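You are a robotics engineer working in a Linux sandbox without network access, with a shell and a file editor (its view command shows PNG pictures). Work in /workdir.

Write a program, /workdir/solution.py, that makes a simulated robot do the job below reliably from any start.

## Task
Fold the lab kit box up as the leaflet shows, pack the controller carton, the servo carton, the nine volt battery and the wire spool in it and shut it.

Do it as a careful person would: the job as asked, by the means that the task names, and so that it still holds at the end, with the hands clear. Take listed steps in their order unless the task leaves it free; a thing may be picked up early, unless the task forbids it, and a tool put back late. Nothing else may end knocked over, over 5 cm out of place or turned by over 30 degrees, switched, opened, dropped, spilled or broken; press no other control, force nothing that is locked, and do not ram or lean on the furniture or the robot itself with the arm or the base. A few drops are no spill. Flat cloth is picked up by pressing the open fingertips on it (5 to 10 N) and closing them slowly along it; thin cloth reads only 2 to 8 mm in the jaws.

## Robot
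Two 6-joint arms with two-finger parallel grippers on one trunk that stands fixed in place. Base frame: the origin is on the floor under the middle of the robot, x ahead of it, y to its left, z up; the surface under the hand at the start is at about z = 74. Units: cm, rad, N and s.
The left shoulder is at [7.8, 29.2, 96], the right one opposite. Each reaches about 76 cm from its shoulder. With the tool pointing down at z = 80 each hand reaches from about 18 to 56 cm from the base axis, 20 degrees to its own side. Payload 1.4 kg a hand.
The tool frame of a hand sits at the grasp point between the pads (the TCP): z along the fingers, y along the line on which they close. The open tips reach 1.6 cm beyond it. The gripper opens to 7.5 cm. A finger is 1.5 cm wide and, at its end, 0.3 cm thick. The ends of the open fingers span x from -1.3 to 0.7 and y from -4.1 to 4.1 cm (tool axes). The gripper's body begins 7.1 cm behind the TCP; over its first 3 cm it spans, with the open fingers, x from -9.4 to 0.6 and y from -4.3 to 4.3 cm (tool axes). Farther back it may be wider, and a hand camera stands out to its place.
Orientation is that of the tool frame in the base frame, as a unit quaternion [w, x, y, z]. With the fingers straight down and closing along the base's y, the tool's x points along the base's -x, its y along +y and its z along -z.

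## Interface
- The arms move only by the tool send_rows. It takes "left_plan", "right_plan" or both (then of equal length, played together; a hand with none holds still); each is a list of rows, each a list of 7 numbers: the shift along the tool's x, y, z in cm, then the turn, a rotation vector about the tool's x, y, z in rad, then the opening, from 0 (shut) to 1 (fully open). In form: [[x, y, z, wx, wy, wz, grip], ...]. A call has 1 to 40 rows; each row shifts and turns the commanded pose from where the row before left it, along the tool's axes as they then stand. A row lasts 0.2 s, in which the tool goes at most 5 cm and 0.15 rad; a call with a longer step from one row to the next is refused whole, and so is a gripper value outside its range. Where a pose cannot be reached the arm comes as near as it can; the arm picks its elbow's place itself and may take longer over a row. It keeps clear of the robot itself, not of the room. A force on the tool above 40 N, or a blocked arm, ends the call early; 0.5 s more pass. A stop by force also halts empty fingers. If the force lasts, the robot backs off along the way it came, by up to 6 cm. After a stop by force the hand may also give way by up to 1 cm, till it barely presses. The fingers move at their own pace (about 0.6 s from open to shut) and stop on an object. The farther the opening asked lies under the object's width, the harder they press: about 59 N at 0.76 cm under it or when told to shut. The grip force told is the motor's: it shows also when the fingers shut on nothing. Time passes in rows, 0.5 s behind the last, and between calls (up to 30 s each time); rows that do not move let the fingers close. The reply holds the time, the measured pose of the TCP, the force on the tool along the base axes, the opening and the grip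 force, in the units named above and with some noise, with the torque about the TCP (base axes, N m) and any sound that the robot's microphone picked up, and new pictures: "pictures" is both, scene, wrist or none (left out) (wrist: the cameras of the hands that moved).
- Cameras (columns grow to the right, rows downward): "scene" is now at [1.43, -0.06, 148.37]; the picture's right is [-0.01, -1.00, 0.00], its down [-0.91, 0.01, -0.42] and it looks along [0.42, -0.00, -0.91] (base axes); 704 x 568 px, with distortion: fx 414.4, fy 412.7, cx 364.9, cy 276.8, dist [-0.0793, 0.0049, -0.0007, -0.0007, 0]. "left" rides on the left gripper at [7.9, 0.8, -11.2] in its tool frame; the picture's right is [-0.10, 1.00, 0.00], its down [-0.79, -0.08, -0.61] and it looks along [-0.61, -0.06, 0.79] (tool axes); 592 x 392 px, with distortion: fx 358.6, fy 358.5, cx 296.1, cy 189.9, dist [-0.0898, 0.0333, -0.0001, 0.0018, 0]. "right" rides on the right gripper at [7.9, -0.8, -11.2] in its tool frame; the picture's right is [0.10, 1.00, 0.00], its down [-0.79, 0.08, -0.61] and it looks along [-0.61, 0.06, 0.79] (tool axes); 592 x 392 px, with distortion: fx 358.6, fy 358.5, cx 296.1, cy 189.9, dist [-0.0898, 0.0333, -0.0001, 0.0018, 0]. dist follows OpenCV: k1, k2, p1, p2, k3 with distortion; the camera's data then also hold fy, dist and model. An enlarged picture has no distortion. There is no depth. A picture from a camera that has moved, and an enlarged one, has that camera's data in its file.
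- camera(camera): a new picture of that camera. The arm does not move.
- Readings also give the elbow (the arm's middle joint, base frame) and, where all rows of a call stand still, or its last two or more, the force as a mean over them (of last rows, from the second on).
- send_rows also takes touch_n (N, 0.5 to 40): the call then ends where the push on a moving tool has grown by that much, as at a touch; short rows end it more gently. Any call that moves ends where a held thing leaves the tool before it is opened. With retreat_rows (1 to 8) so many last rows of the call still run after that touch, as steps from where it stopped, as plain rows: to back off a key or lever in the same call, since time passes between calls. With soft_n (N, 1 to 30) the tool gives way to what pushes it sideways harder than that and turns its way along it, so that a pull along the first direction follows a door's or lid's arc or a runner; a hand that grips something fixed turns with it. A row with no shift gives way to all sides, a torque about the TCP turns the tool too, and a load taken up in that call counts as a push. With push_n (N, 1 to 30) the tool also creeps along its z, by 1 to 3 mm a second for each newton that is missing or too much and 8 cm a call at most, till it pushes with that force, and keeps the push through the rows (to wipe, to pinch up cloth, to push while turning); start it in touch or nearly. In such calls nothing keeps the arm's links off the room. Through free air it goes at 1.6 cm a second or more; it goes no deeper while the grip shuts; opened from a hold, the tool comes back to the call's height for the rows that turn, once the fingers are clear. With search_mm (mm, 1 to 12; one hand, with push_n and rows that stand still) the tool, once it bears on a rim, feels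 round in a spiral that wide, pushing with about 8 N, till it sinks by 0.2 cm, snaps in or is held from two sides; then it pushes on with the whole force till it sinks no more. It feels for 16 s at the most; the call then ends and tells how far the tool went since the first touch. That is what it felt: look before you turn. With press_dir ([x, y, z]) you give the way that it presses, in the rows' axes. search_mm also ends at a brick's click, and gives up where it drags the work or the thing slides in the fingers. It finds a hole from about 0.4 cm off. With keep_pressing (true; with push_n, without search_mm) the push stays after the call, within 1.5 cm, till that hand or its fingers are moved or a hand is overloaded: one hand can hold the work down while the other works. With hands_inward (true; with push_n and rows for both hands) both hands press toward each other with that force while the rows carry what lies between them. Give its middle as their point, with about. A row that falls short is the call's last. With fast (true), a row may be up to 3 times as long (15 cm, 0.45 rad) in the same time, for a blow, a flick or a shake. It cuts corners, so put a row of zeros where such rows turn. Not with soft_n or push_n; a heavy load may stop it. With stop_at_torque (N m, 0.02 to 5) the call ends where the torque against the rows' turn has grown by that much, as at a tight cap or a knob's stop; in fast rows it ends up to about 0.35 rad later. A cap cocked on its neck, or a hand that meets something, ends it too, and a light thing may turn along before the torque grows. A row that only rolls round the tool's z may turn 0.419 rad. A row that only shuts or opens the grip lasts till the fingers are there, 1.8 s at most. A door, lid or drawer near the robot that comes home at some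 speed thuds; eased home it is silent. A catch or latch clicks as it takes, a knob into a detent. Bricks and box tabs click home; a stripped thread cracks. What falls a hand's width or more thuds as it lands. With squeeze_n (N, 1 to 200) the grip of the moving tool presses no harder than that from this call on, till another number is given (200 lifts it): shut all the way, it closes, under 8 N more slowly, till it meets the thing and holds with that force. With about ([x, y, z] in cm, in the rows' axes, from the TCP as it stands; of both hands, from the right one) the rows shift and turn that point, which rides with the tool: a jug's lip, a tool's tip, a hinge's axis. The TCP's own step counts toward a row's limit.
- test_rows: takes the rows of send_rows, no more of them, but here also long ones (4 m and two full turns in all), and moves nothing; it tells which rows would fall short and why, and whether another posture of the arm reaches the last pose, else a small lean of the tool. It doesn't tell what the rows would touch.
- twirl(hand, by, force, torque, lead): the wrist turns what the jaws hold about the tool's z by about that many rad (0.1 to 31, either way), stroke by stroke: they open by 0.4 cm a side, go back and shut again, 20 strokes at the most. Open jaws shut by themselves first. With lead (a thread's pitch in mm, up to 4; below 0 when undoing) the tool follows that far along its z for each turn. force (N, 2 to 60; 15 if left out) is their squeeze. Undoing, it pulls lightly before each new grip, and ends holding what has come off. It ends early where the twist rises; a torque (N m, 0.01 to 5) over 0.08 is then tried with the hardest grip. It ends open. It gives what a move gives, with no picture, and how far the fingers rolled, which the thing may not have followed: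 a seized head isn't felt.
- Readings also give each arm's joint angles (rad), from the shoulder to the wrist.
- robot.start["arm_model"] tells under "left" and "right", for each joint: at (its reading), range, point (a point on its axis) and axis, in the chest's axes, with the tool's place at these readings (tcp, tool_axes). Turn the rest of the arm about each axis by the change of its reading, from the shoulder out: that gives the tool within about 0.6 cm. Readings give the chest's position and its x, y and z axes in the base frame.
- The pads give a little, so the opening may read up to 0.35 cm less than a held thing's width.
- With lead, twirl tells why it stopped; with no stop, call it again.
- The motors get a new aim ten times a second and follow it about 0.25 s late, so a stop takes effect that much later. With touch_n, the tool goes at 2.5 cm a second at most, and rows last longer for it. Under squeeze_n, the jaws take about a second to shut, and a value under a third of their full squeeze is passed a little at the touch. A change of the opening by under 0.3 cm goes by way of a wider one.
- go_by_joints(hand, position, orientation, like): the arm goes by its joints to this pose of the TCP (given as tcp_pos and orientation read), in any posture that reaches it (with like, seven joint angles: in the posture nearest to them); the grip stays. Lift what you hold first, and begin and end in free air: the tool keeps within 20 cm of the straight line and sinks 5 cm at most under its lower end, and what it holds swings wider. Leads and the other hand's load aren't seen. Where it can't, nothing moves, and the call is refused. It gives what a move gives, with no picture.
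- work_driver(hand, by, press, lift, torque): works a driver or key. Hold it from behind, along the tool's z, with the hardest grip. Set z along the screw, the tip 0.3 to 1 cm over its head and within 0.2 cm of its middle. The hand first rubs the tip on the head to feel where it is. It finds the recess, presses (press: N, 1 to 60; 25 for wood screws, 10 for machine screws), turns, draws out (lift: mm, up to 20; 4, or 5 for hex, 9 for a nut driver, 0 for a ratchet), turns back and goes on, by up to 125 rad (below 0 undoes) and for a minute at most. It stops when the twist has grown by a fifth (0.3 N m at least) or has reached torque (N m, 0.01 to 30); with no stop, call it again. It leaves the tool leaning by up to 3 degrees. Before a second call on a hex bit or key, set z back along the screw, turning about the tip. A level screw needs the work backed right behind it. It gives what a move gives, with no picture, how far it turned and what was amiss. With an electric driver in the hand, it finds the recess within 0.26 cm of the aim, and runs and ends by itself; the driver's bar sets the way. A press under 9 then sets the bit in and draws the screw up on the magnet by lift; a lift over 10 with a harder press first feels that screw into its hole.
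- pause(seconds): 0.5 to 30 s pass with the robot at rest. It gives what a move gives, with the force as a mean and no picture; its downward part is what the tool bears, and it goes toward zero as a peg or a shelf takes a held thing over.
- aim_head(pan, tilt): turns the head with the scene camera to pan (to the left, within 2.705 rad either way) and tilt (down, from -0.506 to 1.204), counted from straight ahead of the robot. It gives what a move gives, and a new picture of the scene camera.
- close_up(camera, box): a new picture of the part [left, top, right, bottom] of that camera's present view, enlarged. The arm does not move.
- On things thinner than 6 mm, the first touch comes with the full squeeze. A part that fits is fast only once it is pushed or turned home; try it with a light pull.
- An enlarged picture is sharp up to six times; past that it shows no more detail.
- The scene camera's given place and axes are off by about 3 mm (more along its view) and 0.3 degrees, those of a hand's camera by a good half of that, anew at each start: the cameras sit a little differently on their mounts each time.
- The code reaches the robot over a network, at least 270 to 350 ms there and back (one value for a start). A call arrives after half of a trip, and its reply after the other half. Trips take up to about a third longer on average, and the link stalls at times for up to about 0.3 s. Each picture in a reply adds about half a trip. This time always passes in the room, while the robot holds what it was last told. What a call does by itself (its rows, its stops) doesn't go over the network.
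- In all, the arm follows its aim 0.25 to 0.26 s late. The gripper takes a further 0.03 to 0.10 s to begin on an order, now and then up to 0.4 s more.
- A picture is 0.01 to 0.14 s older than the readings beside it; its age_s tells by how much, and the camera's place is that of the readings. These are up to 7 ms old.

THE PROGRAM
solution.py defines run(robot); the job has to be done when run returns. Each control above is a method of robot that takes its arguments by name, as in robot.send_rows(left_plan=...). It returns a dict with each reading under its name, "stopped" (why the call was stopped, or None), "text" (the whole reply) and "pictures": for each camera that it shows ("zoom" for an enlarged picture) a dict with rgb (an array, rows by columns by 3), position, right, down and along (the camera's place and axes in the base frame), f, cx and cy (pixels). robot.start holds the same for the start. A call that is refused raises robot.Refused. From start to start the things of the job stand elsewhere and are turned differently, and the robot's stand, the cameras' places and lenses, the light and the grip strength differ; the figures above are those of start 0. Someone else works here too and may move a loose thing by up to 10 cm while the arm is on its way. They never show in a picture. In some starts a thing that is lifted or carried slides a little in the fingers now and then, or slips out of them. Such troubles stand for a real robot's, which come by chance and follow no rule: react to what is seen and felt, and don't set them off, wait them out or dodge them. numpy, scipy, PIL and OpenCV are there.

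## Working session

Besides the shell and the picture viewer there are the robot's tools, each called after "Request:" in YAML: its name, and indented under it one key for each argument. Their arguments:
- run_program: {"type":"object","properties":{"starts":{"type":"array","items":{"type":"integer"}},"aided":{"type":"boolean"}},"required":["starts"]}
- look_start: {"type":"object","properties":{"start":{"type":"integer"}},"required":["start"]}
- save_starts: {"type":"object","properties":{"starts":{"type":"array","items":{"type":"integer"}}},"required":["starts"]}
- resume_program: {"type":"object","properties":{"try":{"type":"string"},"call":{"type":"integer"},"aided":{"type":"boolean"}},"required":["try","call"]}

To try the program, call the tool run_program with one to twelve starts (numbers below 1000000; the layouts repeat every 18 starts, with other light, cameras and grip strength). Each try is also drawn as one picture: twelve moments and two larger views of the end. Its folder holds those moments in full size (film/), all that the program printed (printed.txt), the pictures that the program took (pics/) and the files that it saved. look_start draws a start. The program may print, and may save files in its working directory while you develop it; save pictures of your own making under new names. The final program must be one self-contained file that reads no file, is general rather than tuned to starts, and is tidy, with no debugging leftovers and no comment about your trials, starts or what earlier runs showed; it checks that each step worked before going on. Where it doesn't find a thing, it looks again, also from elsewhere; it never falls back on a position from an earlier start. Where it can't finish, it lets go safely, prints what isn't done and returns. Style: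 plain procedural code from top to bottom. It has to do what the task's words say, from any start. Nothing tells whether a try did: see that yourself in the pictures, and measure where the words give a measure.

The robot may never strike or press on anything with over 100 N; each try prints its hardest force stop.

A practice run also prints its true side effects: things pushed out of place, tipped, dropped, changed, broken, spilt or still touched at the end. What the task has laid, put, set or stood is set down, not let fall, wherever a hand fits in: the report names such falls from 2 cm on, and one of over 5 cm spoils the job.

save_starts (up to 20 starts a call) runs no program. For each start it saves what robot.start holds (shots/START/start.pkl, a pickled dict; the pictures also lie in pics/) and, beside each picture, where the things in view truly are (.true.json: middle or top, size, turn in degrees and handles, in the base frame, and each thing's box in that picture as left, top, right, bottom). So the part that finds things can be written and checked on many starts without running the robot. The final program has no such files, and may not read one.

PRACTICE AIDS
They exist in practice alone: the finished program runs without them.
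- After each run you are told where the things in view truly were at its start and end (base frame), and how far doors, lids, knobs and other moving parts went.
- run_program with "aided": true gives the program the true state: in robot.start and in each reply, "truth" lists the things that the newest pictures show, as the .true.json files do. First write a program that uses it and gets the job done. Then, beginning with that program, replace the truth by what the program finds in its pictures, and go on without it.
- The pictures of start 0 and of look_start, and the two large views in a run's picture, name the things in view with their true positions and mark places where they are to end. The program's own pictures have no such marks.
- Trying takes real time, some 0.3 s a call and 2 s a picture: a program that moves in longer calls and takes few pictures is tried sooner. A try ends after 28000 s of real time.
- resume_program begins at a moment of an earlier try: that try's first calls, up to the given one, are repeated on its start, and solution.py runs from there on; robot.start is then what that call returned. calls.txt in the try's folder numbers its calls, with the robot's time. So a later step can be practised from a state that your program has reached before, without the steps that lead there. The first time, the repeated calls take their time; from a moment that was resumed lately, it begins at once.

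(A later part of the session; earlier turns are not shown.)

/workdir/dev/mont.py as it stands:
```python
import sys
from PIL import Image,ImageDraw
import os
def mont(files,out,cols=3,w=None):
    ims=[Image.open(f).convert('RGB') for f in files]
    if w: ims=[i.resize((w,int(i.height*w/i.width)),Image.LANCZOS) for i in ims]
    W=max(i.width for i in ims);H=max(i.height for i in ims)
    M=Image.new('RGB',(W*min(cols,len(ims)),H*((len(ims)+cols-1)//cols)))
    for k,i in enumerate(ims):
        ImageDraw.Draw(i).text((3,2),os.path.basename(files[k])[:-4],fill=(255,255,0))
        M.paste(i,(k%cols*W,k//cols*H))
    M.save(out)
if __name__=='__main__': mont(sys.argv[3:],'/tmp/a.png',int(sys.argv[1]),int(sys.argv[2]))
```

```bash
cd /workdir; ls; ls dev runs; wc -l solution.py dev/*.py; cat dev/lib2.py
```

```text
__pycache__
dev
pics
runs
shots
solution.py
start0
dev:
cal0.py
dry.py
e1.py
e10.py
e11.py
e12.py
e13.py
e14.py
e15.py
e16.py
e17.py
e2.py
e3.py
e4.py
e5.py
e6.py
e7.py
e8.py
e9.py
kin.py
kin0.py
lib0.py
lib1.py
lib2.py
mk.sh
mont.py
res.sh
st1.py
st2.py
t.py
vis0.py

runs:
002_start17
003_start17
004_start17
005_start17
006_start17
007_start17
008_start17
009_start1
009_start17
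010_start17
011_start17
012_start17
013_start17
014_start17
015_start1
015_start17
016_start17
017_start17
018_start17
019_start17
020_start17
021_start17
022_start17
023_start17
024_start17
025_start17
026_start17
027_start17
028_start17
029_start17
030_start17
031_start17
032_start17
033_start17
   315 solution.py
    18 dev/cal0.py
    10 dev/dry.py
    19 dev/e1.py
    41 dev/e10.py
    80 dev/e11.py
    90 dev/e12.py
    71 dev/e13.py
    64 dev/e14.py
    75 dev/e15.py
    86 dev/e16.py
   126 dev/e17.py
    22 dev/e2.py
    20 dev/e3.py
    17 dev/e4.py
    31 dev/e5.py
    12 dev/e6.py
    23 dev/e7.py
    21 dev/e8.py
    21 dev/e9.py
    29 dev/kin.py
    16 dev/kin0.py
    45 dev/lib0.py
   112 dev/lib1.py
   159 dev/lib2.py
    13 dev/mont.py
    60 dev/st1.py
   104 dev/st2.py
     5 dev/t.py
    65 dev/vis0.py
  1770 total
import time, pickle
from PIL import Image
np.set_printoptions(precision=2,suppress=True,linewidth=200)
S={};DRY=False
LOG=open('log.txt','w')
def print(*a):
    LOG.write(' '.join(str(x) for x in a)+'\n');LOG.flush()
OFF={'left':np.radians([-0.05,0.44,-0.49,0.36,-0.26,-3.56]),'right':np.radians([0.4,-0.83,1.44,-1.41,1.01,1.23])}
def raw(r,h):
    return np.array(r[h+'_tcp_pos'],float), Rot.from_quat(r[h+'_orientation'],scalar_first=True).as_matrix()
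def rd(r,h):
    P,R,_=fk(h,ik(h,*raw(r,h))[0]+OFF[h]);return P[-1],R
def frame(z,x):
    z=np.array(z,float);z/=np.linalg.norm(z);x=np.array(x,float);x=x-z*(x@z);x/=np.linalg.norm(x)
    return np.c_[x,np.cross(z,x),z]
DOWN=frame([0,0,-1],[-1,0,0])
def rz(d): return rot((0,0,1),np.radians(d))
def ry(d): return rot((0,1,0),np.radians(d))
def rx(d): return rot((1,0,0),np.radians(d))
def cs(d): return np.cos(np.radians(d)),np.sin(np.radians(d))
def proj(p,P):
    d=np.asarray(P,float)-p['position'];z=d@p['along'];x=d@p['right']/z;y=d@p['down']/z
    if 'dist' in p:
        k1,k2,p1,p2,k3=p['dist'];r2=x*x+y*y;k=1+k1*r2+k2*r2*r2
        x,y=x*k+2*p1*x*y+p2*(r2+2*x*x),y*k+p1*(r2+2*y*y)+2*p2*x*y
    return np.stack([p['f']*x+p['cx'],p.get('fy',p['f'])*y+p['cy']],-1)
class Count:
    def __init__(s,r): s.r=r;s.start=r.start;s.Refused=r.Refused
    def __getattr__(s,k):
        def f(**kw):
            S['calls']+=1;return getattr(s.r,k)(**kw)
        return f
def mark(name):
    print('MARK',name,S['calls']);pickle.dump({k:v for k,v in S.items() if k not in('robot','r')},open('mark_%s.pkl'%name,'wb'))
def sync(r):
    for h in SIDE:
        S[h]=raw(r,h);S[h+'w']=dict(p=rd(r,h)[0],R=rd(r,h)[1],o=np.zeros(3),F=np.zeros(3));S[h+'s']=np.zeros(6)
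def init(robot):
    robot=Count(robot);S['calls']=0
    if 'STATE' in globals():
        S.update(pickle.loads(STATE));S['robot']=robot;S['r']=robot.start;S['n']=0;return robot
    S['robot']=robot;S['n']=0;S['r']=robot.start;S['scene']={k:v for k,v in robot.start['pictures']['scene'].items() if k!='rgb'}
    sync(robot.start)
    for h in SIDE: S[h+'g']=min(1,robot.start[h+'_finger_gap']/7.5)
    truth(robot.start);S['box']=S['tbox'];return robot
def truth(r,tag=None):
    T={''.join(w[0] for w in t['name'].replace('lab kit box ','').split()):t for t in r.get('truth',[])}
    S.setdefault('ang',{}).update({n:t['now'] for n,t in T.items() if 'now' in t});S.setdefault('T',{}).update(T)
    if 'lkb' in T:
        b=T['lkb'];S['tbox']=(np.array([*b['centre'][:2],74.0]),rz(b['yaw']))
        if tag: print(tag,fm(b['centre']),int(b['yaw']),b['tilt'] or '',' '.join('%s %s'%(n,t['now']) for n,t in T.items() if 'now' in t and abs(t['now']-S.setdefault('shown',{}).get(n,0))>1.1))
        if tag: S['shown'].update({n:t['now'] for n,t in T.items() if 'now' in t and abs(t['now']-S['shown'].get(n,0))>1.1})
    return T
def ang(*names):
    truth(S['r']);return [90 if DRY else S['ang'].get(n,0) for n in names]
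def rebox(): S['box']=S['tbox']
def save(pic,name,r=None):
    Image.fromarray(pic['rgb']).save(name+'.png');pic=dict(pic)
    if r: pic['reply']={k:v for k,v in r.items() if k!='pictures'}
    pickle.dump(pic,open(name+'.pkl','wb'))
def snap(tag,P=(0,0,0),half=100):
    if DRY: return
    robot=S['robot'];S['n']+=1
    if isinstance(P,str):
        r=robot.camera(camera=P);pic=r['pictures'][P]
    else:
        c=proj(S['scene'],B(P))
        r=robot.close_up(camera='scene',box=[int(max(0,c[0]-half)),int(max(0,c[1]-half*.8)),int(min(704,c[0]+half)),int(min(568,c[1]+half*.8))]);pic=r['pictures']['zoom']
    pic['last']={k:v for k,v in S['r'].items() if k!='pictures'}
    save(pic,'p%02d_%s'%(S['n'],tag),r);truth(r,'  [%d %s] t=%.0f'%(S['n'],tag,S['r']['time_s']))
    return r
def B(p): return S['box'][0]+S['box'][1]@np.array(p,float)
def iB(p): return S['box'][1].T@(np.array(p,float)-S['box'][0])

KP=np.array([80,80,80,10,10,10.]);BAND=np.array([5,12,8.5,9,7,6])*1e-3;BIAS=np.array([0,0,-3.5,0,0,0])*1e-3
TIP=(0,0,1.6);FLEX=np.array([1,.6,.6,9,9,9])*1e-3
def A(p,R,o=TIP,F=(0,0,0),g=None,v=2.5,j=False):
    "waypoint in the base frame"
    return dict(p=np.array(p,float),R=R,o=np.array(o,float),F=np.array(F,float),g=g,v=v,j=j)
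def W(p,R,o=TIP,F=(0,0,0),g=None,v=2.5,j=False):
    "waypoint: tool point o at box point p, R and force F (on the world) in box axes"
    return A(B(p),S['box'][1]@R,o,S['box'][1]@np.array(F,float),g,v,j)
def jac(h,q,pt):
    P,R,Ax=fk(h,q);return np.cross(Ax,pt-P[[0,1,2,3,4,4]]).T/100
def qof(h,w): return ik(h,w['p']-w['R']@w['o'],w['R'])
HAND=np.array([[0,0,1,.7],[-1,0,-1.5,1.4],[-2.5,0,-4.5,2.6],[-1,2.7,-8.6,1.6],[-1,-2.7,-8.6,1.6],[-7.8,2.7,-8.6,1.6],[-7.8,-2.7,-8.6,1.6],[-4.4,0,-10,4.2],[-4.4,0,-16.6,4.2],[3,0,-11,2.5],[8.5,0,-12,3]])
def balls(h,q):
    P,R,_=fk(h,q);return np.r_[np.c_[P[-1]+HAND[:,:3]@R.T,HAND[:,3]],[[*(P[3]+f*(P[2]-P[3])),4.2] for f in (0,.25,.5,.75,1)]]
def plate(b): return (np.hypot(np.maximum(b[:,0]-16.5,0),np.maximum(b[:,2]-85,0))-b[:,3]).min()
def apart(a,b): return (np.linalg.norm(a[:,None,:3]-b[None,:,:3],axis=2)-a[:,None,3]-b[None,:,3]).min()
def count(h,a,b):
    d=np.linalg.norm(a['p']+a['R']@(b['o']-a['o'])-b['p']);w=Rot.from_matrix(a['R'].T@b['R']).magnitude()
    if b.get('j'):
        qa,qb=qof(h,a)[0],qof(h,b)[0];P=[fk(h,qa+f*(qb-qa)) for f in np.linspace(0,1,9)]
        d=8*max(np.linalg.norm(x[0][-1]-y[0][-1]) for x,y in zip(P,P[1:]));w=8*max(Rot.from_matrix(x[1].T@y[1]).magnitude() for x,y in zip(P,P[1:]))
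    return int(max(1,np.ceil(max(d/b.get('v',2.5),w/0.13,np.linalg.norm(b['F']-a['F'])/4)-1e-6)))
def move(left=None,right=None,hold=0,tag='',tries=2,**kw):
    robot=S['robot'];P={h:(v if isinstance(v,list) else [v]) for h,v in (('left',left),('right',right)) if v is not None}
    Q={h:[] for h in P};K=max(len(v) for v in P.values());rows={h:[] for h in P};seg=[];before={h:S[h+'w'] for h in SIDE};warn=set()
    for k in range(K):
        T={h:v[min(k,len(v)-1)] for h,v in P.items()}
        n=max(count(h,S[h+'w'],T[h]) for h in P);seg+=[k]*n
        for h in P:
            a,b=S[h+'w'],T[h];o=b['o'];p0=a['p']+a['R']@(o-a['o']);w=Rot.from_matrix(a['R'].T@b['R']).as_rotvec();qa=qof(h,a)[0];ql=qa+FLEX*(jac(h,qa,a['p']).T@a['F']);qb=qof(h,b)[0]
            if b.get('g') is not None: S[h+'g']=b['g']
            for i in range(1,n+1):
                f=i/n;F=a['F']+f*(b['F']-a['F'])
                if b.get('j'): Pc,R,_=fk(h,qa+f*(qb-qa));p=Pc[-1]+R@o
                else: p=p0+f*(b['p']-p0);R=a['R']@Rot.from_rotvec(w*f).as_matrix()
                q,m=ik(h,p-R@o,R)
                Q[h].append(q);tau=jac(h,q,p).T@F;q=q+FLEX*tau
                S[h+'s']=np.clip(S[h+'s']+(q-ql)/0.002,-1,1);ql=q
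                qc=q-OFF[h]+BAND*S[h+'s']+BIAS+tau/KP
                Pc,Rc,_=fk(h,qc)
                if min(m,ik(h,Pc[-1],Rc)[1])<0 and (h,k) not in warn: print('UNREACH',h,tag,k,i,q,m);warn.add((h,k))
                if (np.linalg.norm(Pc[-1]-p+R@o)>14.5 or Rot.from_matrix(R.T@Rc).magnitude()>.45) and (h,-1) not in warn: print('STRAIN',h,tag,k,fm(Pc[-1]-p+R@o));warn.add((h,-1))
                cp,cR=S[h];wv=Rot.from_matrix(cR.T@Rc).as_rotvec();d=cR.T@(Pc[-1]-cp)
                sc=min(1,0.149/max(1e-9,np.linalg.norm(wv)),4.95/max(1e-9,np.linalg.norm(d)));wv*=sc;d*=sc
                rows[h].append([float(v) for v in (*d,*wv,S[h+'g'])]);S[h]=(cp+cR@d,cR@Rot.from_rotvec(wv).as_matrix())
            S[h+'w']=b
    for h in P: rows[h]+=[[0,0,0,0,0,0,S[h+'g']]]*hold
    if DRY:
        Bs={h:[balls(h,q) for q in Q.get(h,[qof(h,S[h+'w'])[0]]*len(seg))] for h in SIDE}
        pl=[min(plate(Bs[h][i]) for h in P) for i in range(len(seg))];ap=[apart(a,b) for a,b in zip(*Bs.values())];lo=min(min(b[2:,2]-b[2:,3]) for h in P for b in Bs[h])-74
        if min(pl)<.5 or min(ap)<1.5 or lo<2.3: print('CLEAR',tag,'plate %.1f (%d) apart %.1f (%d) low %.1f'%(min(pl),seg[np.argmin(pl)],min(ap),seg[np.argmin(ap)],lo))
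        S['r']['time_s']+=.2*(len(seg)+hold)+.9;S['tbox']=S['box'];return S['r']
    seg+=[K-1]*hold
    for i in range(0,len(seg),40):
        r=robot.send_rows(**{h+'_plan':rows[h][i:i+40] for h in P},**kw);S['r']=r
        for l in r['text'].split('\n'):
            if not any(l.startswith(w) for w in ('time_s','left_','right_','chest','head','left joints','right joints','stops so')): print('   >>',tag,l[:200])
        if 'out of reach' in r['text']: print('ABORT');snap('abort');raise SystemExit
        if 'now the measured one' in r['text']:
            sync(r)
            if tries==0: return r
            import re
            k=seg[min(len(seg)-1,i+int(re.search(r'in row (\d+)',r['text']).group(1))-1)]
            rest={h:dict(before[h],v=.5,j=False) for h in SIDE if h not in P}
            if rest: move(**rest,tries=0)
            return move(**{h:[dict(w,v=w.get('v',2.5)*.6) for w in v[min(k,len(v)-1):]] for h,v in P.items()},hold=hold,tag=tag,tries=tries-1,**kw)
    if tag:
        s=''
        for h in P:
            p,R=rd(r,h);w=S[h+'w'];s+=' %s %s e%s F%s g%.1f'%(h[0],fm(iB(p+R@w['o'])),fm(S['box'][1].T@(p+R@w['o']-w['p'])),fm(S['box'][1].T@r[h+'_wrist_force'],0),r[h+'_finger_gap'])
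        truth(r,tag+s+' |')
    else: truth(r)
    return r
def here(h,o=TIP):
    p,R=rd(S['r'],h);return iB(p+R@np.array(o))
D=frame([0,0,-1],[0,-1,0])   # camera toward the box's front; tool y = -u
def park(h): return A((26,42*SIDE[h],96),DOWN,v=4.5,j=True)
def HD(h): return {'left':-1,'right':1}[h]
def press(h,p,R,F):
    return [W(np.add(p,(0,0,1.2)),R,g=0),W(p,R,F=(0,0,-3),v=.35),W(p,R,F=(0,0,-F))]
def tipzoom(h,o,tag,half=49):
    if DRY: return
    s=SIDE[h];c=proj(dict(position=np.array([7.9,.8*s,-11.2]),right=np.array([-.1*s,1,0]),down=np.array([-.79,-.08*s,-.61]),along=np.array([-.61,-.06*s,.79]),f=358.6,cx=296,cy=190),o)
    r=S['robot'].close_up(camera=h,box=[int(c[0]-half),int(c[1]-half*.66),int(c[0]+half),int(c[1]+half*.66)]);S['n']+=1;save(r['pictures']['zoom'],'p%02d_%s'%(S['n'],tag),r)
def fm(v,n=1): return '('+','.join('%.*f'%(n,x) for x in v)+')'
```

```bash
cd /workdir; cat dev/st2.py; echo ------; diff dev/st2.py dev/e17.py; cat dev/mk.sh dev/res.sh; cat dev/dry.py
```

```text
Z=np.array([0,0,1.])
def lean(d,t):
    "turn that leans the hand's body by t degrees toward the level direction d"
    return rot(np.cross(Z,np.array(d,float)/np.linalg.norm(d)),np.radians(t))
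def hold_down(o,p,R,F=20):
    move(**{o:[W(np.add(p,(0,0,8)),R,g=0)]+press(o,p,R,F)})
def let_up(o,p,R,z=9):
    return [W(p,R),W(np.add(p,(0,0,z)),R)]
def fold_flat(h,c,d,L,R0,o,hp,HR,over,k=1.,Fo=3.5,wait=30,tag=''):
    c=np.array(c,float);d=np.array(d,float);off=(.6*np.sign(np.round(-R0[2,0],2)),.25*np.sign(-R0[:,1]@d),1.6)
    def P(r,z,t,Fr=0,Fz=0,v=.5): return W(c+r*d+z*Z,lean(d,t)@R0,off,k*(-Fr*d+Fz*Z),g=0,v=v)
    def arc(a,r,t,Fr,Ft,v=.4):
        x,n=cs(a);return P(r*x-.14*n,r*n+.14-.14*x,t,Fr*x+Ft*n,-Fr*n+Ft*x,v)
    move(**{h:[P(L+1.2,7,5,v=3),P(L+1.2,1.2,5,v=2),P(L+1.2,0,5,0,-2,.35),P(L,0,5,6,-3,.4)]},tag=tag+' in')
    move(**{h:[arc(0,L,5,13,-2),arc(3,L,5,13,1.5,.3),arc(15,L,5,13,4.5,.3),arc(26,L,5,13,5,.3),arc(40,L,5,12,5,.3)],o:[W(hp,HR,F=5*k*d-22*Z)]},hold=3,tag=tag+' lift')
    move(**{h:[arc(28,L+.3,5,0,0,1),P(L+1.3,1.2,10,v=1),P(L+1.1,.1,10,0,-1)],o:W(hp,HR,F=3*k*d-20*Z)},tag=tag+' out')
    move(**{h:[P(L-.2,.1,10,3,0,.5),arc(8,L-.3,15,7,2.5),arc(22,L-.4,25,7,4),P(L*.52,L*.47,25,6,0),arc(80,L-1.1,25,0,3.5,.6)]},tag=tag+' up')
    move(**{h:[arc(a,L-1.1,t,0,3.5,.7) for a,t in ((100,25),(120,20),(135,15)) if a<over]+[arc(over,L-1.1,10,0,Fo,.7)],o:W(hp,HR,F=-12*Z)},hold=wait,tag=tag+' over')
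    move(**{h:[arc(a,L-1.1,t,0,0,1.2) for a,t in ((125,15),(100,20),(70,20)) if a<over]+[P(2,8,20,v=2)]},tag=tag+' rel')

def az(a): return frame([0,0,-1],[*cs(a),0])
def away(h): return A((30,36*SIDE[h],90),lean((0,SIDE[h],0),10)@az(180),v=4.5,j=True,g=0)
def shift(h,name,to):
    t=S['T'][name];p=np.array([*t['centre'][:2],74.25]);to=np.array([*to,74.25])
    R=max((az(t['yaw']+k) for k in (0,180)),key=lambda R:ik(h,p,R)[1])
    move(**{h:[A(p+8*Z,R,g=1,j=True,v=4),A(p,R,v=1.5)]});move(**{h:[A(p,R,g=0)]},hold=4,tag='grip '+name,squeeze_n=25)
    move(**{h:[A(p+3*Z,R),A(to+3*Z,az(180)),A(to,az(180),v=1)]});move(**{h:[A(to,az(180),g=1)]*4+[A(to+8*Z,az(180))]},squeeze_n=200)
def drag(h,p,R,poses):
    p=np.array(p,float);out=np.array([np.sign(p[0])*.3,0,0])
    move(**{h:[W(p+out+6*Z,R,g=.4,j=True,v=4),W(p+out,R,v=1.2),W(p,R,g=0)]},hold=4,tag='take')
    for c,yaw in poses:
        S['box']=(np.array([*c,74.]),rz(yaw));move(**{h:W(p+.1*Z,R,v=1.2)},hold=2,tag='drag')
    move(**{h:[W(p,R,g=.35)]*4+[W(p+6*Z,R)]},tag='drop');rebox()
def ear(h,s,e,flip,skew,tilt,over=135,wait=20):
    c=np.array([9.65*s,7.31*e,0]);tag='lr'[s>0]+'fb'[e>0]+'e';M=lambda a:ry(3*s)@rz(s*e*a)
    R=lean((0,-e,0),tilt)@az(90*e*flip)
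    def P(a,b,g,dz=0,v=1): return W(c+M(a)@(0,3.5*e,2.4)+dz*Z,M(b)@R,g=g,v=v)
    move(**{h:[dict(P(-3,skew,.45,6,4),j=True),P(-3,skew,.45,v=1.5),P(skew/2,skew,.2),P(skew/2,skew,.2),P(skew,skew,0)]},hold=3,tag=tag+' in')
    move(**{h:[P(a,a,0) for a in range(45,over+1,15)]},hold=wait,tag=tag)
    move(**{h:[P(a,a,0) for a in range(over-15,89,-15)]+[P(85,85,.3)]*3+[P(85,85,.3,6,2)]},tag=tag+' rel')
def front(h,R0,steps):
    def P(v,z,t,F=(0,0),g=0,sp=.8): return W((0,v,z),lean((0,-1,0),t)@R0,(0,(3.75*g+.2*(g==0))*np.sign(R0[1,1]),1.6),(0,*F),g=g,v=sp)
    def arc(c,a,r,t,Fr,Ft,sp=.6): x,n=cs(a);return P(c-r*x-.14*n,r*n+.14-.14*x,t,(Fr*x+Ft*n,-Fr*n+Ft*x),0,sp)
    c=-7.65;L=11.15
    if 0 in steps:
        move(**{h:[dict(P(-20,7,5,sp=4),j=True),P(-20,1.2,5,sp=2),P(-20,0,5,(0,-2),sp=.35),P(-18.8,0,5,(5,-2.5),sp=.4)]},tag='in')
        move(**{h:[arc(c,0,L,5,7,-2),arc(c,3,L,5,7,.7,.3),arc(c,10,L,5,7,2,.4),arc(c,16,L-.1,25,6,2,.4),arc(c,20,L-.2,50,5,2,.4)]},tag='lean')
        move(**{h:[arc(c,30,L-1.2,50,3,2.5,.4),arc(c,47,L-1.8,45,0,2.5)]},hold=15,tag='45');tipzoom(h,TIP,'45',70)
        if ang('fw')[0]<15: return
        move(**{h:[arc(c,15,L-1.8,45,0,0,1.2),P(-20,2,30,sp=1.5),P(-20,2,0)]},tag='rel');mark('set')
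    def edge(e,w,t,F,d,k=1.3):
        x,n=cs(e);c,m=cs(w);a,b=cs(min(e,100-t));return P(-7.65-5.32*c-5.8*x+k*cs(max(e,100-t))[0]-.15*n,.14+5.32*m+5.8*n-k*cs(max(e,100-t))[1]-.15*x*(e>100),t,np.multiply(F,cs(-d)),sp=.4)
    c=-12.9;L=4.5
    if 1 in steps:
        move(**{h:[P(-20,3,0),edge(28,18,0,0,0),edge(30,16,0,7,15),edge(42,14,0,9,20)]},tag='e40')
        move(**{h:[edge(60,14,-5,8,22)]},tag='e60')
        move(**{h:[edge(80,14,-12,6,24),edge(100,14,-20,5.5,28)]},tag='e100')
        move(**{h:[edge(120,14,-20,5.5,38)]},tag='e120');snap('e120',(0,-8,0),60)
        if sum(ang('wt','iw'))<50: return
        move(**{h:[edge(140,12,-10,6,55)]},tag='e140')
        move(**{h:[edge(155,8,0,6,68),edge(168,4,5,6,80)]},hold=25,tag='e168');snap('e168',(0,-8,0),60)
        move(**{h:[edge(e,15,10,0,0) for e in (150,125,100)]+[P(-16,5,25,sp=2)]},tag='trel');mark('top')
    c=-7.65;L=5.75
    if 2 in steps:
        move(**{h:[P(-15,1,25,sp=2),P(-15,.15,35,(0,-1),sp=.35),P(-13,.15,35,(3,0),sp=.4)]},tag='w in')
        move(**{h:[arc(c,10,L-.8,40,4,3,.4),arc(c,25,L-1.2,45,3,4.5,.4)]},tag='w25')
        move(**{h:[arc(c,45,L-1.4,45,2,4.5,.4)]},tag='w45');snap('w45',(0,-8,0),60)
        if ang('fw')[0]<25: return
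        move(**{h:[arc(c,65,L-1.5,40,1,5,.4),arc(c,86,L-1.7,25,0,5,.4)]},hold=25,tag='w86');snap('w86',(0,-8,0),60)
        move(**{h:[arc(c,50,4,40,0,0),P(-13,4,40,sp=1.5),P(-14,9,35,sp=2)]},tag='wrel');mark('wall')
    def a2(w,a,t,F,r=4.3,gap=None):
        a=a+w-90;x,n=cs(a);c,k=cs(w);v=-7.65-5.32*c+.67*a/180+r*n+.15*x;z=.14+5.32*k+r*x+.15*n
        return P(v,z,t,F,min(.9,(v+7.8+3.5*c)/cs(t)[0]/7.5 if gap is None else gap/7.5))
    if 3 in steps:
        move(**{h:[P(-9,11,30,g=.75,sp=2)]*3+[a2(55,100,30,(0,0),gap=5.6)]},tag='over')
        move(**{h:[a2(65,112,25,(1,-1),gap=5.2),a2(80,115,15,(3,-2),gap=4.8)]},tag='r115');snap('r115',(0,-5,0),60)
        move(**{h:[a2(82,125,8,(3,-3)),a2(84,135,0,(3,-3))]},tag='r135');snap('r135',(0,-5,0),60)
        if sum(ang('wt','iw'))<120: return
        move(**{h:[a2(85,145,0,(3,-3)),a2(86,155,0,(3,-3)),a2(87,165,0,(3,-3))]},tag='r165');snap('r165',(0,-5,0),60)
        move(**{h:[a2(89,172,0,(3,-2)),a2(90,180,0,(3,-2)),P(-7.1,1.2,0,(3,-2),.07)]},hold=8,tag='home');snap('home',(0,-5,0),60)
        move(**{h:[P(-6,1.4,0,g=.35)]*3+[P(-6,8,0,g=.35,sp=2)]},tag='free');return True
HR=lean((.3,1,0),28)@az(10);hp=np.array((0,3,.28));WR=lean((.4,1,0),28)@az(0);WP=np.array((1.2,-10,.28))
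def front2(h,R0):
    def P(v,z,t,F=(0,0),g=0,sp=.8): return W((0,v,z),lean((0,-1,0),t)@R0,(0,(3.75*g+.2*(g==0))*np.sign(R0[1,1]),1.6),(0,*F),g=g,v=sp)
    def arc(a,r,t,Fr,Ft,sp=.6): x,n=cs(a);return P(-7.65-r*x-.14*n,r*n+.14-.14*x,t,(Fr*x+Ft*n,-Fr*n+Ft*x),0,sp)
    L=11.15
    move(**{h:[dict(P(-20,7,5,sp=4),j=True),P(-20,1.2,5,sp=2),P(-20,0,5,(0,-2),sp=.35),P(-18.8,0,5,(5,-2.5),sp=.4)]},tag='in')
    move(**{h:[arc(0,L,5,7,-2),arc(3,L,5,7,.7,.3),arc(10,L,5,7,2,.4),arc(16,L-.1,25,6,2,.4),arc(20,L-.2,50,5,2,.4)]},tag='lean')
    move(**{h:[arc(30,L-1.2,50,3,2.5,.4),arc(47,L-1.8,45,0,2.5),arc(65,L-2.5,35,0,2.5),arc(80,L-3,35,0,2.5)]},tag='80');mark('f80')
    return ang('fw')[0]>50
def roll(h,R0):
    def P(v,z,t,F=(0,0),g=0,sp=.6): return W((0,v,z),lean((0,-1,0),t)@R0,(0,3.75*g*np.sign(R0[1,1]),1.6),(0,*F),g=g,v=sp)
    def a2(a,t,F,r=4.4,gap=None):
        x,n=cs(a);v=-7.65+.67*a/180+r*n+.15*x;z=5.45+r*x+.15*n
        return P(v,z,t,F,min(.85,(v+7.9)/cs(t)[0]/7.5 if gap is None else gap/7.5))
    move(**{h:[P(-9,7.9,35,(2,0),g) for g in (0,.1,.2,.3,.4,.5,.6,.7,.8)]},tag='open')
    move(**{h:[a2(0,35,(2,0),3.6,gap=6),a2(10,35,(4,-.5),4.1,gap=6),a2(45,35,(4.5,-4),gap=6)]},tag='r45')
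    move(**{h:[a2(70,30,(2.5,-5),gap=6),a2(90,25,(1,-5.5))]},tag='r90');snap('r90',(0,-5,0),60)
    move(**{h:[a2(100,20,(1,-5.5)),a2(110,15,(1,-5.5))]},tag='r110')
    move(**{h:[a2(120,10,(1.5,-5.5)),a2(130,5,(2,-5))]},tag='r130');snap('r130',(0,-5,0),60)
    if sum(ang('wt','iw'))<110: return
    move(**{h:[a2(140,0,(2,-5)),a2(150,0,(2,-4)),a2(160,0,(2,-3))]},tag='r160');snap('r160',(0,-5,0),60)
    move(**{h:[a2(170,0,(2,-2)),a2(180,0,(2,-2)),P(-7.1,1.2,0,(2,-2),.07)]},hold=8,tag='home');snap('home',(0,-5,0),60)
    move(**{h:[P(-6,1.4,0,g=.35)]*3+[P(-6,8,0,g=.35,sp=2)]},tag='free');return True
------
104a105,126
> def run(robot):
>     robot=init(robot);truth(robot.start)
>     for s,h,o in ((1,'right','left'),(-1,'left','right')):
>         Rh=lean((-s,0,0),22)@D;ph=np.array((-3.5*s,0,.28));d=np.array([s,0,0])
>         move(**{o:W(ph+9*Z,Rh,g=0),h:W((13*s,0,9),D,g=0)});hold_down(o,ph,Rh,12)
>         def arc(a,t,F,b=0): x,n=cs(a);X,N=cs(a+b);return W((9.65+4.2*x+.14*n)*d+(.14+4.2*n-.14*x)*Z,lean(d,t)@D,(0,.25*s,1.6),F*(-N*d+X*Z),v=.7)
>         move(**{h:[arc(70,20,0),arc(100,25,2),arc(120,20,3),arc(137,10,4)]},tag='137')
>         for F,a in ((9,142),(14,146),(19,149)): move(**{h:arc(a,10,F,10)},hold=4 if F<19 else 35,tag='F%d'%F)
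>         move(**{h:[arc(135,10,0),arc(100,20,0),arc(70,20,0),W((12*s,0,9),D)]},tag='rel')
>         move(**{o:let_up(o,ph,Rh)});rebox()
>     S['T'].setdefault('nvb',dict(centre=[34.3,-15.4],yaw=24));S['T'].setdefault('ws',dict(centre=[43.7,-24.8],yaw=0))
>     shift('right','nvb',(28,-43));shift('right','ws',(38,-43));move(right=away('right'))
>     drag('left',(-9.65,-3,2.6),rx(15)@D,[((38,4),-135),((37,4),-180)]);mark('turned')
>     Rh=lean((.3,1,0),22)@az(20);ph=np.array((0,10.5,.28));hold_down('right',ph,Rh,15)
>     ear('left',-1,-1,1,0,0,150);ear('left',1,-1,-1,20,0,150)
>     move(right=let_up('right',ph,Rh));rebox()
>     HL=lean((.3,-1,0),22)@az(-20);hl=np.array((0,-11,.28));move(right=away('right'),left=W(hl+9*Z,HL,g=0,j=True));hold_down('left',hl,HL,15)
>     ear('right',-1,1,1,0,0,150);ear('right',1,1,-1,20,0,150)
>     move(left=let_up('left',hl,HL));rebox();snap('ears',half=75);mark('ears')
>     move(left=away('left'),right=W(hp+9*Z,HR,g=0,j=True));hold_down('right',hp,HR,23)
>     if not front2('left',az(0)) or not roll('left',az(0)): return
>     move(right=let_up('right',hp,HR));rebox();move(right=away('right'),left=away('left'));snap('front',half=75);mark('front')
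#!/bin/bash
# mk.sh exp.py [run mark]
cd /workdir/dev; cat kin.py lib2.py $1 > ../solution.py
if [ -n "$2" ]; then python3 -c "
import glob,pickle
b=open(glob.glob('/workdir/runs/$2*/mark_$3.pkl')[0],'rb').read();print('STATE=',repr(b))
import sys;print('call',pickle.loads(b)['calls'],file=sys.stderr)" >> ../solution.py; fi; python3 -m py_compile ../solution.py; date
#!/bin/bash
# usage: res.sh cols width
cd /workdir/runs; cd $(ls | tail -1); cat log.txt; python3 /workdir/dev/mont.py ${1:-4} ${2:-440} p??_*.png; date
import sys,pickle,os
os.chdir('/tmp');g={'__name__':'x'};exec(open('/workdir/solution.py').read(),g);g['DRY']=True
class R:
    Refused=Exception
    start=pickle.load(open('/workdir/shots/17/start.pkl','rb'))
import json
R.start['truth']=[]
T=json.load(open('/workdir/shots/17/pics/000_scene.true.json'));T=T if isinstance(T,list) else T['things']
R.start['truth']=T if 'STATE' not in g else [t for t in T if 'lab kit' not in t['name']]
g['run'](R());print(open('/tmp/log.txt').read(),'time',g['S']['r']['time_s'])
```

Request:
resume_program:
  try: "022_start17"
  call: 26
  aided: true

```text
start 17: the program ran to its end; ended at 337 s after 73 calls; force stops 1, the hardest at 40 N; side effects: none; picture: runs/034_start17/film.png
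truly, at the start (base frame, cm): lab kit box middle [42.3, 5.2, 74.1], turned -85.0 degrees; controller carton middle [34.1, 37.4, 75.0], turned 147.0 degrees; lab kit box inside top [42.5, 5.3, 74.3], turned -85.0 degrees; servo carton middle [45.9, 29.2, 75.0], turned 92.0 degrees; nine volt battery middle [34.3, -15.4, 74.8], turned 24.0 degrees; wire spool middle [43.7, -24.8, 75.0], turned -83.0 degrees; lab kit box right front ear middle [33.2, -7.9, 74.1], turned to -0.0 degrees (shut 90.0, open 0.0); lab kit box right side middle [43.4, -7.0, 74.1], turned to 0.0 degrees (shut 90.0, open 0.0); lab kit box front wall middle [32.0, 4.3, 74.1], turned to -0.0 degrees (shut 90.0, open 0.0); lab kit box wall top middle [29.0, 4.0, 74.1], turned to -0.0 degrees (shut 90.0, open 0.0); lab kit box inner wall middle [26.1, 3.8, 74.1], turned to -0.0 degrees (shut 90.0, open 0.0); lab kit box right back ear middle [53.6, -6.1, 74.1], turned to 0.0 degrees (shut 90.0, open 0.0); lab kit box left front ear middle [31.0, 16.6, 74.1], turned to -0.0 degrees (shut 90.0, open 0.0); lab kit box back wall middle [52.6, 6.2, 74.1], turned to -0.0 degrees (shut 90.0, open 0.0); lab kit box left side middle [41.2, 17.5, 74.1], turned to 0.0 degrees (shut 90.0, open 0.0); lab kit box right lid wing middle [63.7, -4.1, 74.1], turned to 0.0 degrees (shut 90.0, open 0.0)
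truly, at the end (base frame, cm): lab kit box middle [37.2, 4.1, 74.2], turned -179.0 degrees; controller carton middle [34.1, 37.4, 75.0], turned 147.0 degrees; lab kit box inside top [37.2, 3.9, 74.3], turned -179.0 degrees; servo carton middle [45.9, 29.2, 75.0], turned 92.0 degrees; nine volt battery middle [27.9, -43.0, 74.8], turned 0.0 degrees; wire spool middle [38.1, -43.1, 75.0], turned -178.0 degrees; lab kit box lid flap middle [37.6, -25.4, 74.2], turned to 0.0 degrees (shut 90.0, open 0.0); lab kit box wall top middle [37.0, 15.5, 77.9], turned to 88.2 degrees (shut 90.0, open 0.0); lab kit box inner wall middle [37.1, 13.6, 80.1], turned to 1.4 degrees (shut 90.0, open 0.0); lab kit box right front ear middle [25.2, 13.4, 76.6], turned to -42.9 degrees (shut 90.0, open 0.0); lab kit box right lid wing middle [26.3, -16.5, 74.2], turned to 0.1 degrees (shut 90.0, open 0.0); lab kit box front wall middle [37.1, 13.7, 75.9], turned to 41.3 degrees (shut 90.0, open 0.0); lab kit box lid middle [37.5, -16.1, 74.1], turned to 0.0 degrees (shut 90.0, open 0.0); lab kit box left front ear middle [48.1, 14.3, 76.7], turned to -20.7 degrees (shut 90.0, open 0.0); lab kit box left lid wing middle [48.7, -16.2, 74.2], turned to 0.0 degrees (shut 90.0, open 0.0); lab kit box right back ear middle [25.4, -5.6, 76.6], turned to -42.7 degrees (shut 90.0, open 0.0)
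truly, parts that move: lab kit box right front ear turns from 90 (shut) to 0 (open) degrees: -0 at the start, -76.7 to -0 on the way, -42.9 at the end; lab kit box right side turns from 90 (shut) to 0 (open) degrees: 0 at the start, 0 to 160.4 on the way, 84.5 at the end; lab kit box front wall turns from 90 (shut) to 0 (open) degrees: -0 at the start, -0.1 to 85.7 on the way, 41.3 at the end; lab kit box wall top turns from 90 (shut) to 0 (open) degrees: -0 at the start, -0 to 150.5 on the way, 88.2 at the end; lab kit box inner wall turns from 90 (shut) to 0 (open) degrees: -0 at the start, -0 to 12.4 on the way, 1.4 at the end; lab kit box right back ear turns from 90 (shut) to 0 (open) degrees: 0 at the start, -76.6 to 0 on the way, -42.7 at the end; lab kit box left front ear turns from 90 (shut) to 0 (open) degrees: -0 at the start, -75.8 to -0 on the way, -20.7 at the end; lab kit box back wall turns from 90 (shut) to 0 (open) degrees: -0 at the start, -0.4 to 0.2 on the way, 0.1 at the end
```

```bash
/workdir/dev/res.sh 5 360
```

```text
137 r (6.5,-0.0,3.2) e(-0.1,-0.0,0.1) F(7,-6,2) g0.0 | (39.9,3.8,74.1) -88  rs 135.3 ls 82.9 rbe -1.7 rfe -1.7
F9 r (6.2,-0.0,2.9) e(-0.2,-0.0,0.0) F(7,-4,8) g0.0 | (39.9,3.8,74.1) -88  rs 140.0 rbe -10.9 rfe -10.9
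F14 r (5.9,-0.1,2.4) e(-0.3,-0.1,-0.2) F(8,-4,14) g0.0 | (39.9,3.8,74.1) -88  rs 146.3 rbe -26.3 rfe -26.3
F19 r (5.5,-0.1,1.6) e(-0.7,-0.1,-0.9) F(7,-1,15) g0.0 | (39.9,3.8,74.1) -88  rs 160.4 rbe -76.6 rfe -76.6
rel r (11.9,-0.2,9.0) e(-0.1,-0.2,-0.0) F(5,-7,-1) g0.0 | (39.9,3.8,74.1) -88  rs 95.1 rfe -42.5 rbe -42.5
137 l (-6.5,-0.2,3.1) e(0.2,-0.2,0.0) F(-5,-5,4) g0.0 | (39.9,3.8,74.1) -88  ls 135.1 lbe -1.4 lfe -1.4
F9 l (-6.2,-0.2,2.8) e(0.3,-0.2,-0.0) F(-5,-3,9) g0.0 | (39.9,3.8,74.1) -88  ls 139.8 lbe -10.4 lfe -10.4
F14 l (-5.9,-0.2,2.4) e(0.4,-0.2,-0.2) F(-6,-3,13) g0.0 | (39.9,3.8,74.1) -88  ls 145.8 lfe -25.2 lbe -25.2
F19 l (-5.4,-0.2,1.5) e(0.7,-0.2,-0.9) F(-6,-2,13) g0.0 | (39.9,3.8,74.1) -88  ls 160.2 lfe -75.8 lbe -75.8
rel l (-12.2,-0.0,8.8) e(-0.2,-0.0,-0.2) F(-2,-4,-0) g0.0 | (39.9,3.8,74.1) -88  ls 95.0 lbe -42.0 lfe -42.0
grip nvb r (19.0,-6.2,0.1) e(0.0,0.1,-0.2) F(0,-1,1) g2.6 | (39.9,3.8,74.1) -88  
grip ws r (28.7,2.8,-0.0) e(-0.0,-0.0,-0.3) F(-0,1,1) g4.7 | (39.9,3.8,74.1) -88  
take l (-9.8,-2.9,2.9) e(-0.2,0.1,0.3) F(-3,-3,2) g0.2 | (39.8,4.0,74.2) -88  ls 89.9
drag l (-9.8,-2.8,2.9) e(-0.1,0.2,0.2) F(1,-3,1) g0.2 | (38.1,4.0,74.2) -135  
drag l (-9.6,-3.0,2.8) e(0.0,0.0,0.1) F(6,-5,1) g0.2 | (37.1,4.2,74.2) -179  
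drop l (-9.7,-2.9,8.4) e(-0.0,0.1,-0.2) F(2,-1,-2) g2.6 | (37.1,4.2,74.2) -179  
MARK turned 55
lfe in l (-12.1,-10.7,4.8) e(-2.3,0.1,2.4) F(-3,1,6) g0.0 | (37.1,4.2,74.1) -179  lfe -33.9 ls 82.9
lfe l (-8.2,-5.4,2.8) e(-0.2,-1.1,0.3) F(-4,-1,1) g0.0 | (37.1,4.2,74.1) -179  lfe -7.1 wt 1.3
lfe rel l (-6.4,-7.8,8.5) e(-0.1,-0.2,-0.1) F(1,-1,-2) g2.2 | (37.1,4.2,74.1) -179  
rfe in l (8.5,-10.7,2.5) e(-0.1,-0.1,0.0) F(3,-1,1) g0.0 | (37.1,4.2,74.1) -179  rs 93.8
rfe l (8.0,-4.4,2.4) e(0.0,-0.1,-0.0) F(-3,2,-1) g0.0 | (37.1,4.2,74.1) -179  
rfe rel l (6.3,-7.9,8.6) e(-0.0,-0.3,0.1) F(2,-1,-3) g2.2 | (37.1,4.2,74.1) -179  
lbe in r (-9.9,10.6,3.1) e(-0.1,-0.2,0.7) F(1,1,1) g0.0 | (37.1,4.2,74.1) -179  
lbe r (-7.7,4.2,2.4) e(0.3,-0.1,-0.1) F(-2,-2,-1) g0.0 | (37.1,4.2,74.2) -179  
lbe rel r (-6.2,7.6,8.2) e(0.1,-0.0,-0.3) F(4,2,-2) g2.2 | (37.1,4.2,74.2) -179  
rbe in r (8.6,10.6,2.3) e(-0.0,0.0,-0.2) F(2,2,2) g0.0 | (37.1,4.2,74.2) -179  
rbe r (8.1,4.2,2.4) e(0.1,-0.1,-0.1) F(1,2,1) g0.0 | (37.1,4.2,74.2) -179  
rbe rel r (6.3,7.4,8.6) e(0.1,-0.2,-0.0) F(-2,-1,-2) g2.2 | (37.1,4.2,74.2) -179  rs 91.9
  [1 ears] t=285 (37.1,4.2,74.2) -179  
MARK ears 77
in l (-0.3,-18.6,-0.1) e(-0.3,0.2,-0.1) F(1,-7,6) g0.0 | (37.1,4.2,74.1) -179  
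lean l (-0.1,-17.8,4.0) e(-0.1,0.2,0.2) F(2,-4,0) g0.0 | (37.1,4.2,74.1) -179  iw 8.7 wt 9.6 fw 12.7 lfe -12.0
80 l (-0.4,-9.1,8.6) e(-0.4,0.1,0.5) F(-2,-3,-1) g0.0 | (37.1,4.2,74.1) -179  iw 7.4 wt 12.6 fw 73.5 lfe -34.3 rfe -44.8
MARK f80 82
open l (-0.1,-8.9,8.0) e(-0.1,0.1,0.1) F(2,-2,1) g6.0 | (37.1,4.2,74.1) -179  iw 4.1 wt 8.7 fw 80.4 rs 88.1 lfe -40.6 rfe -49.5
r45 l (-0.0,-5.1,7.8) e(-0.0,-0.8,-0.8) F(1,-5,3) g5.9 | (37.1,4.2,74.1) -179  wt 45.1 iw 12.4 fw 85.7 rs 86.6 lfe -44.3 rfe -56.5
r90 l (0.1,-3.7,4.7) e(0.1,-0.8,-0.9) F(4,-3,5) g5.5 | (37.1,4.2,74.1) -179  wt 94.9 iw 11.0 fw 84.2 rs 84.9 rfe -51.1
  [2 r90] t=312 (37.1,4.2,74.1) -179  
r110 l (0.1,-3.6,3.4) e(0.1,-0.4,-0.7) F(2,-2,4) g4.9 | (37.1,4.2,74.1) -179  iw 8.9 wt 112.9 fw 81.3 rfe -46.4 lfe -41.2
r130 l (0.1,-4.2,2.2) e(0.1,-0.3,-0.5) F(3,-2,4) g3.9 | (37.1,4.2,74.1) -179  wt 129.5 rfe -45.3
  [3 r130] t=317 (37.1,4.2,74.1) -179  fw 79.1
r160 l (0.1,-5.7,1.6) e(0.1,-0.0,0.3) F(-1,-3,6) g2.5 | (37.1,4.2,74.1) -179  fw 83.2 wt 144.6 lfe -44.2 rfe -48.8
  [4 r160] t=319 (37.1,4.2,74.1) -179  
home l (0.0,-6.5,1.7) e(0.0,0.6,0.5) F(-1,-6,1) g2.2 | (37.1,4.2,74.1) -179  iw 2.9 wt 150.3
  [5 home] t=323 (37.1,4.2,74.1) -179  
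   >> free stopped in row 5 (right hand): the force on the tool passed its limit at 40 N (the readings are from after the stop); the commanded pose is now the measured one
free l (-0.0,-6.2,7.8) e(-0.0,-0.2,-0.2) F(-3,-0,-2) g2.6 | (37.2,4.0,74.1) -179  iw 1.6 wt 89.3 fw 48.3 lfe -22.7 rfe -42.9
  [6 front] t=336 (37.2,4.1,74.2) -179  fw 41.3 lfe -20.7
MARK front 99
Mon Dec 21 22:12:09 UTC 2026
```

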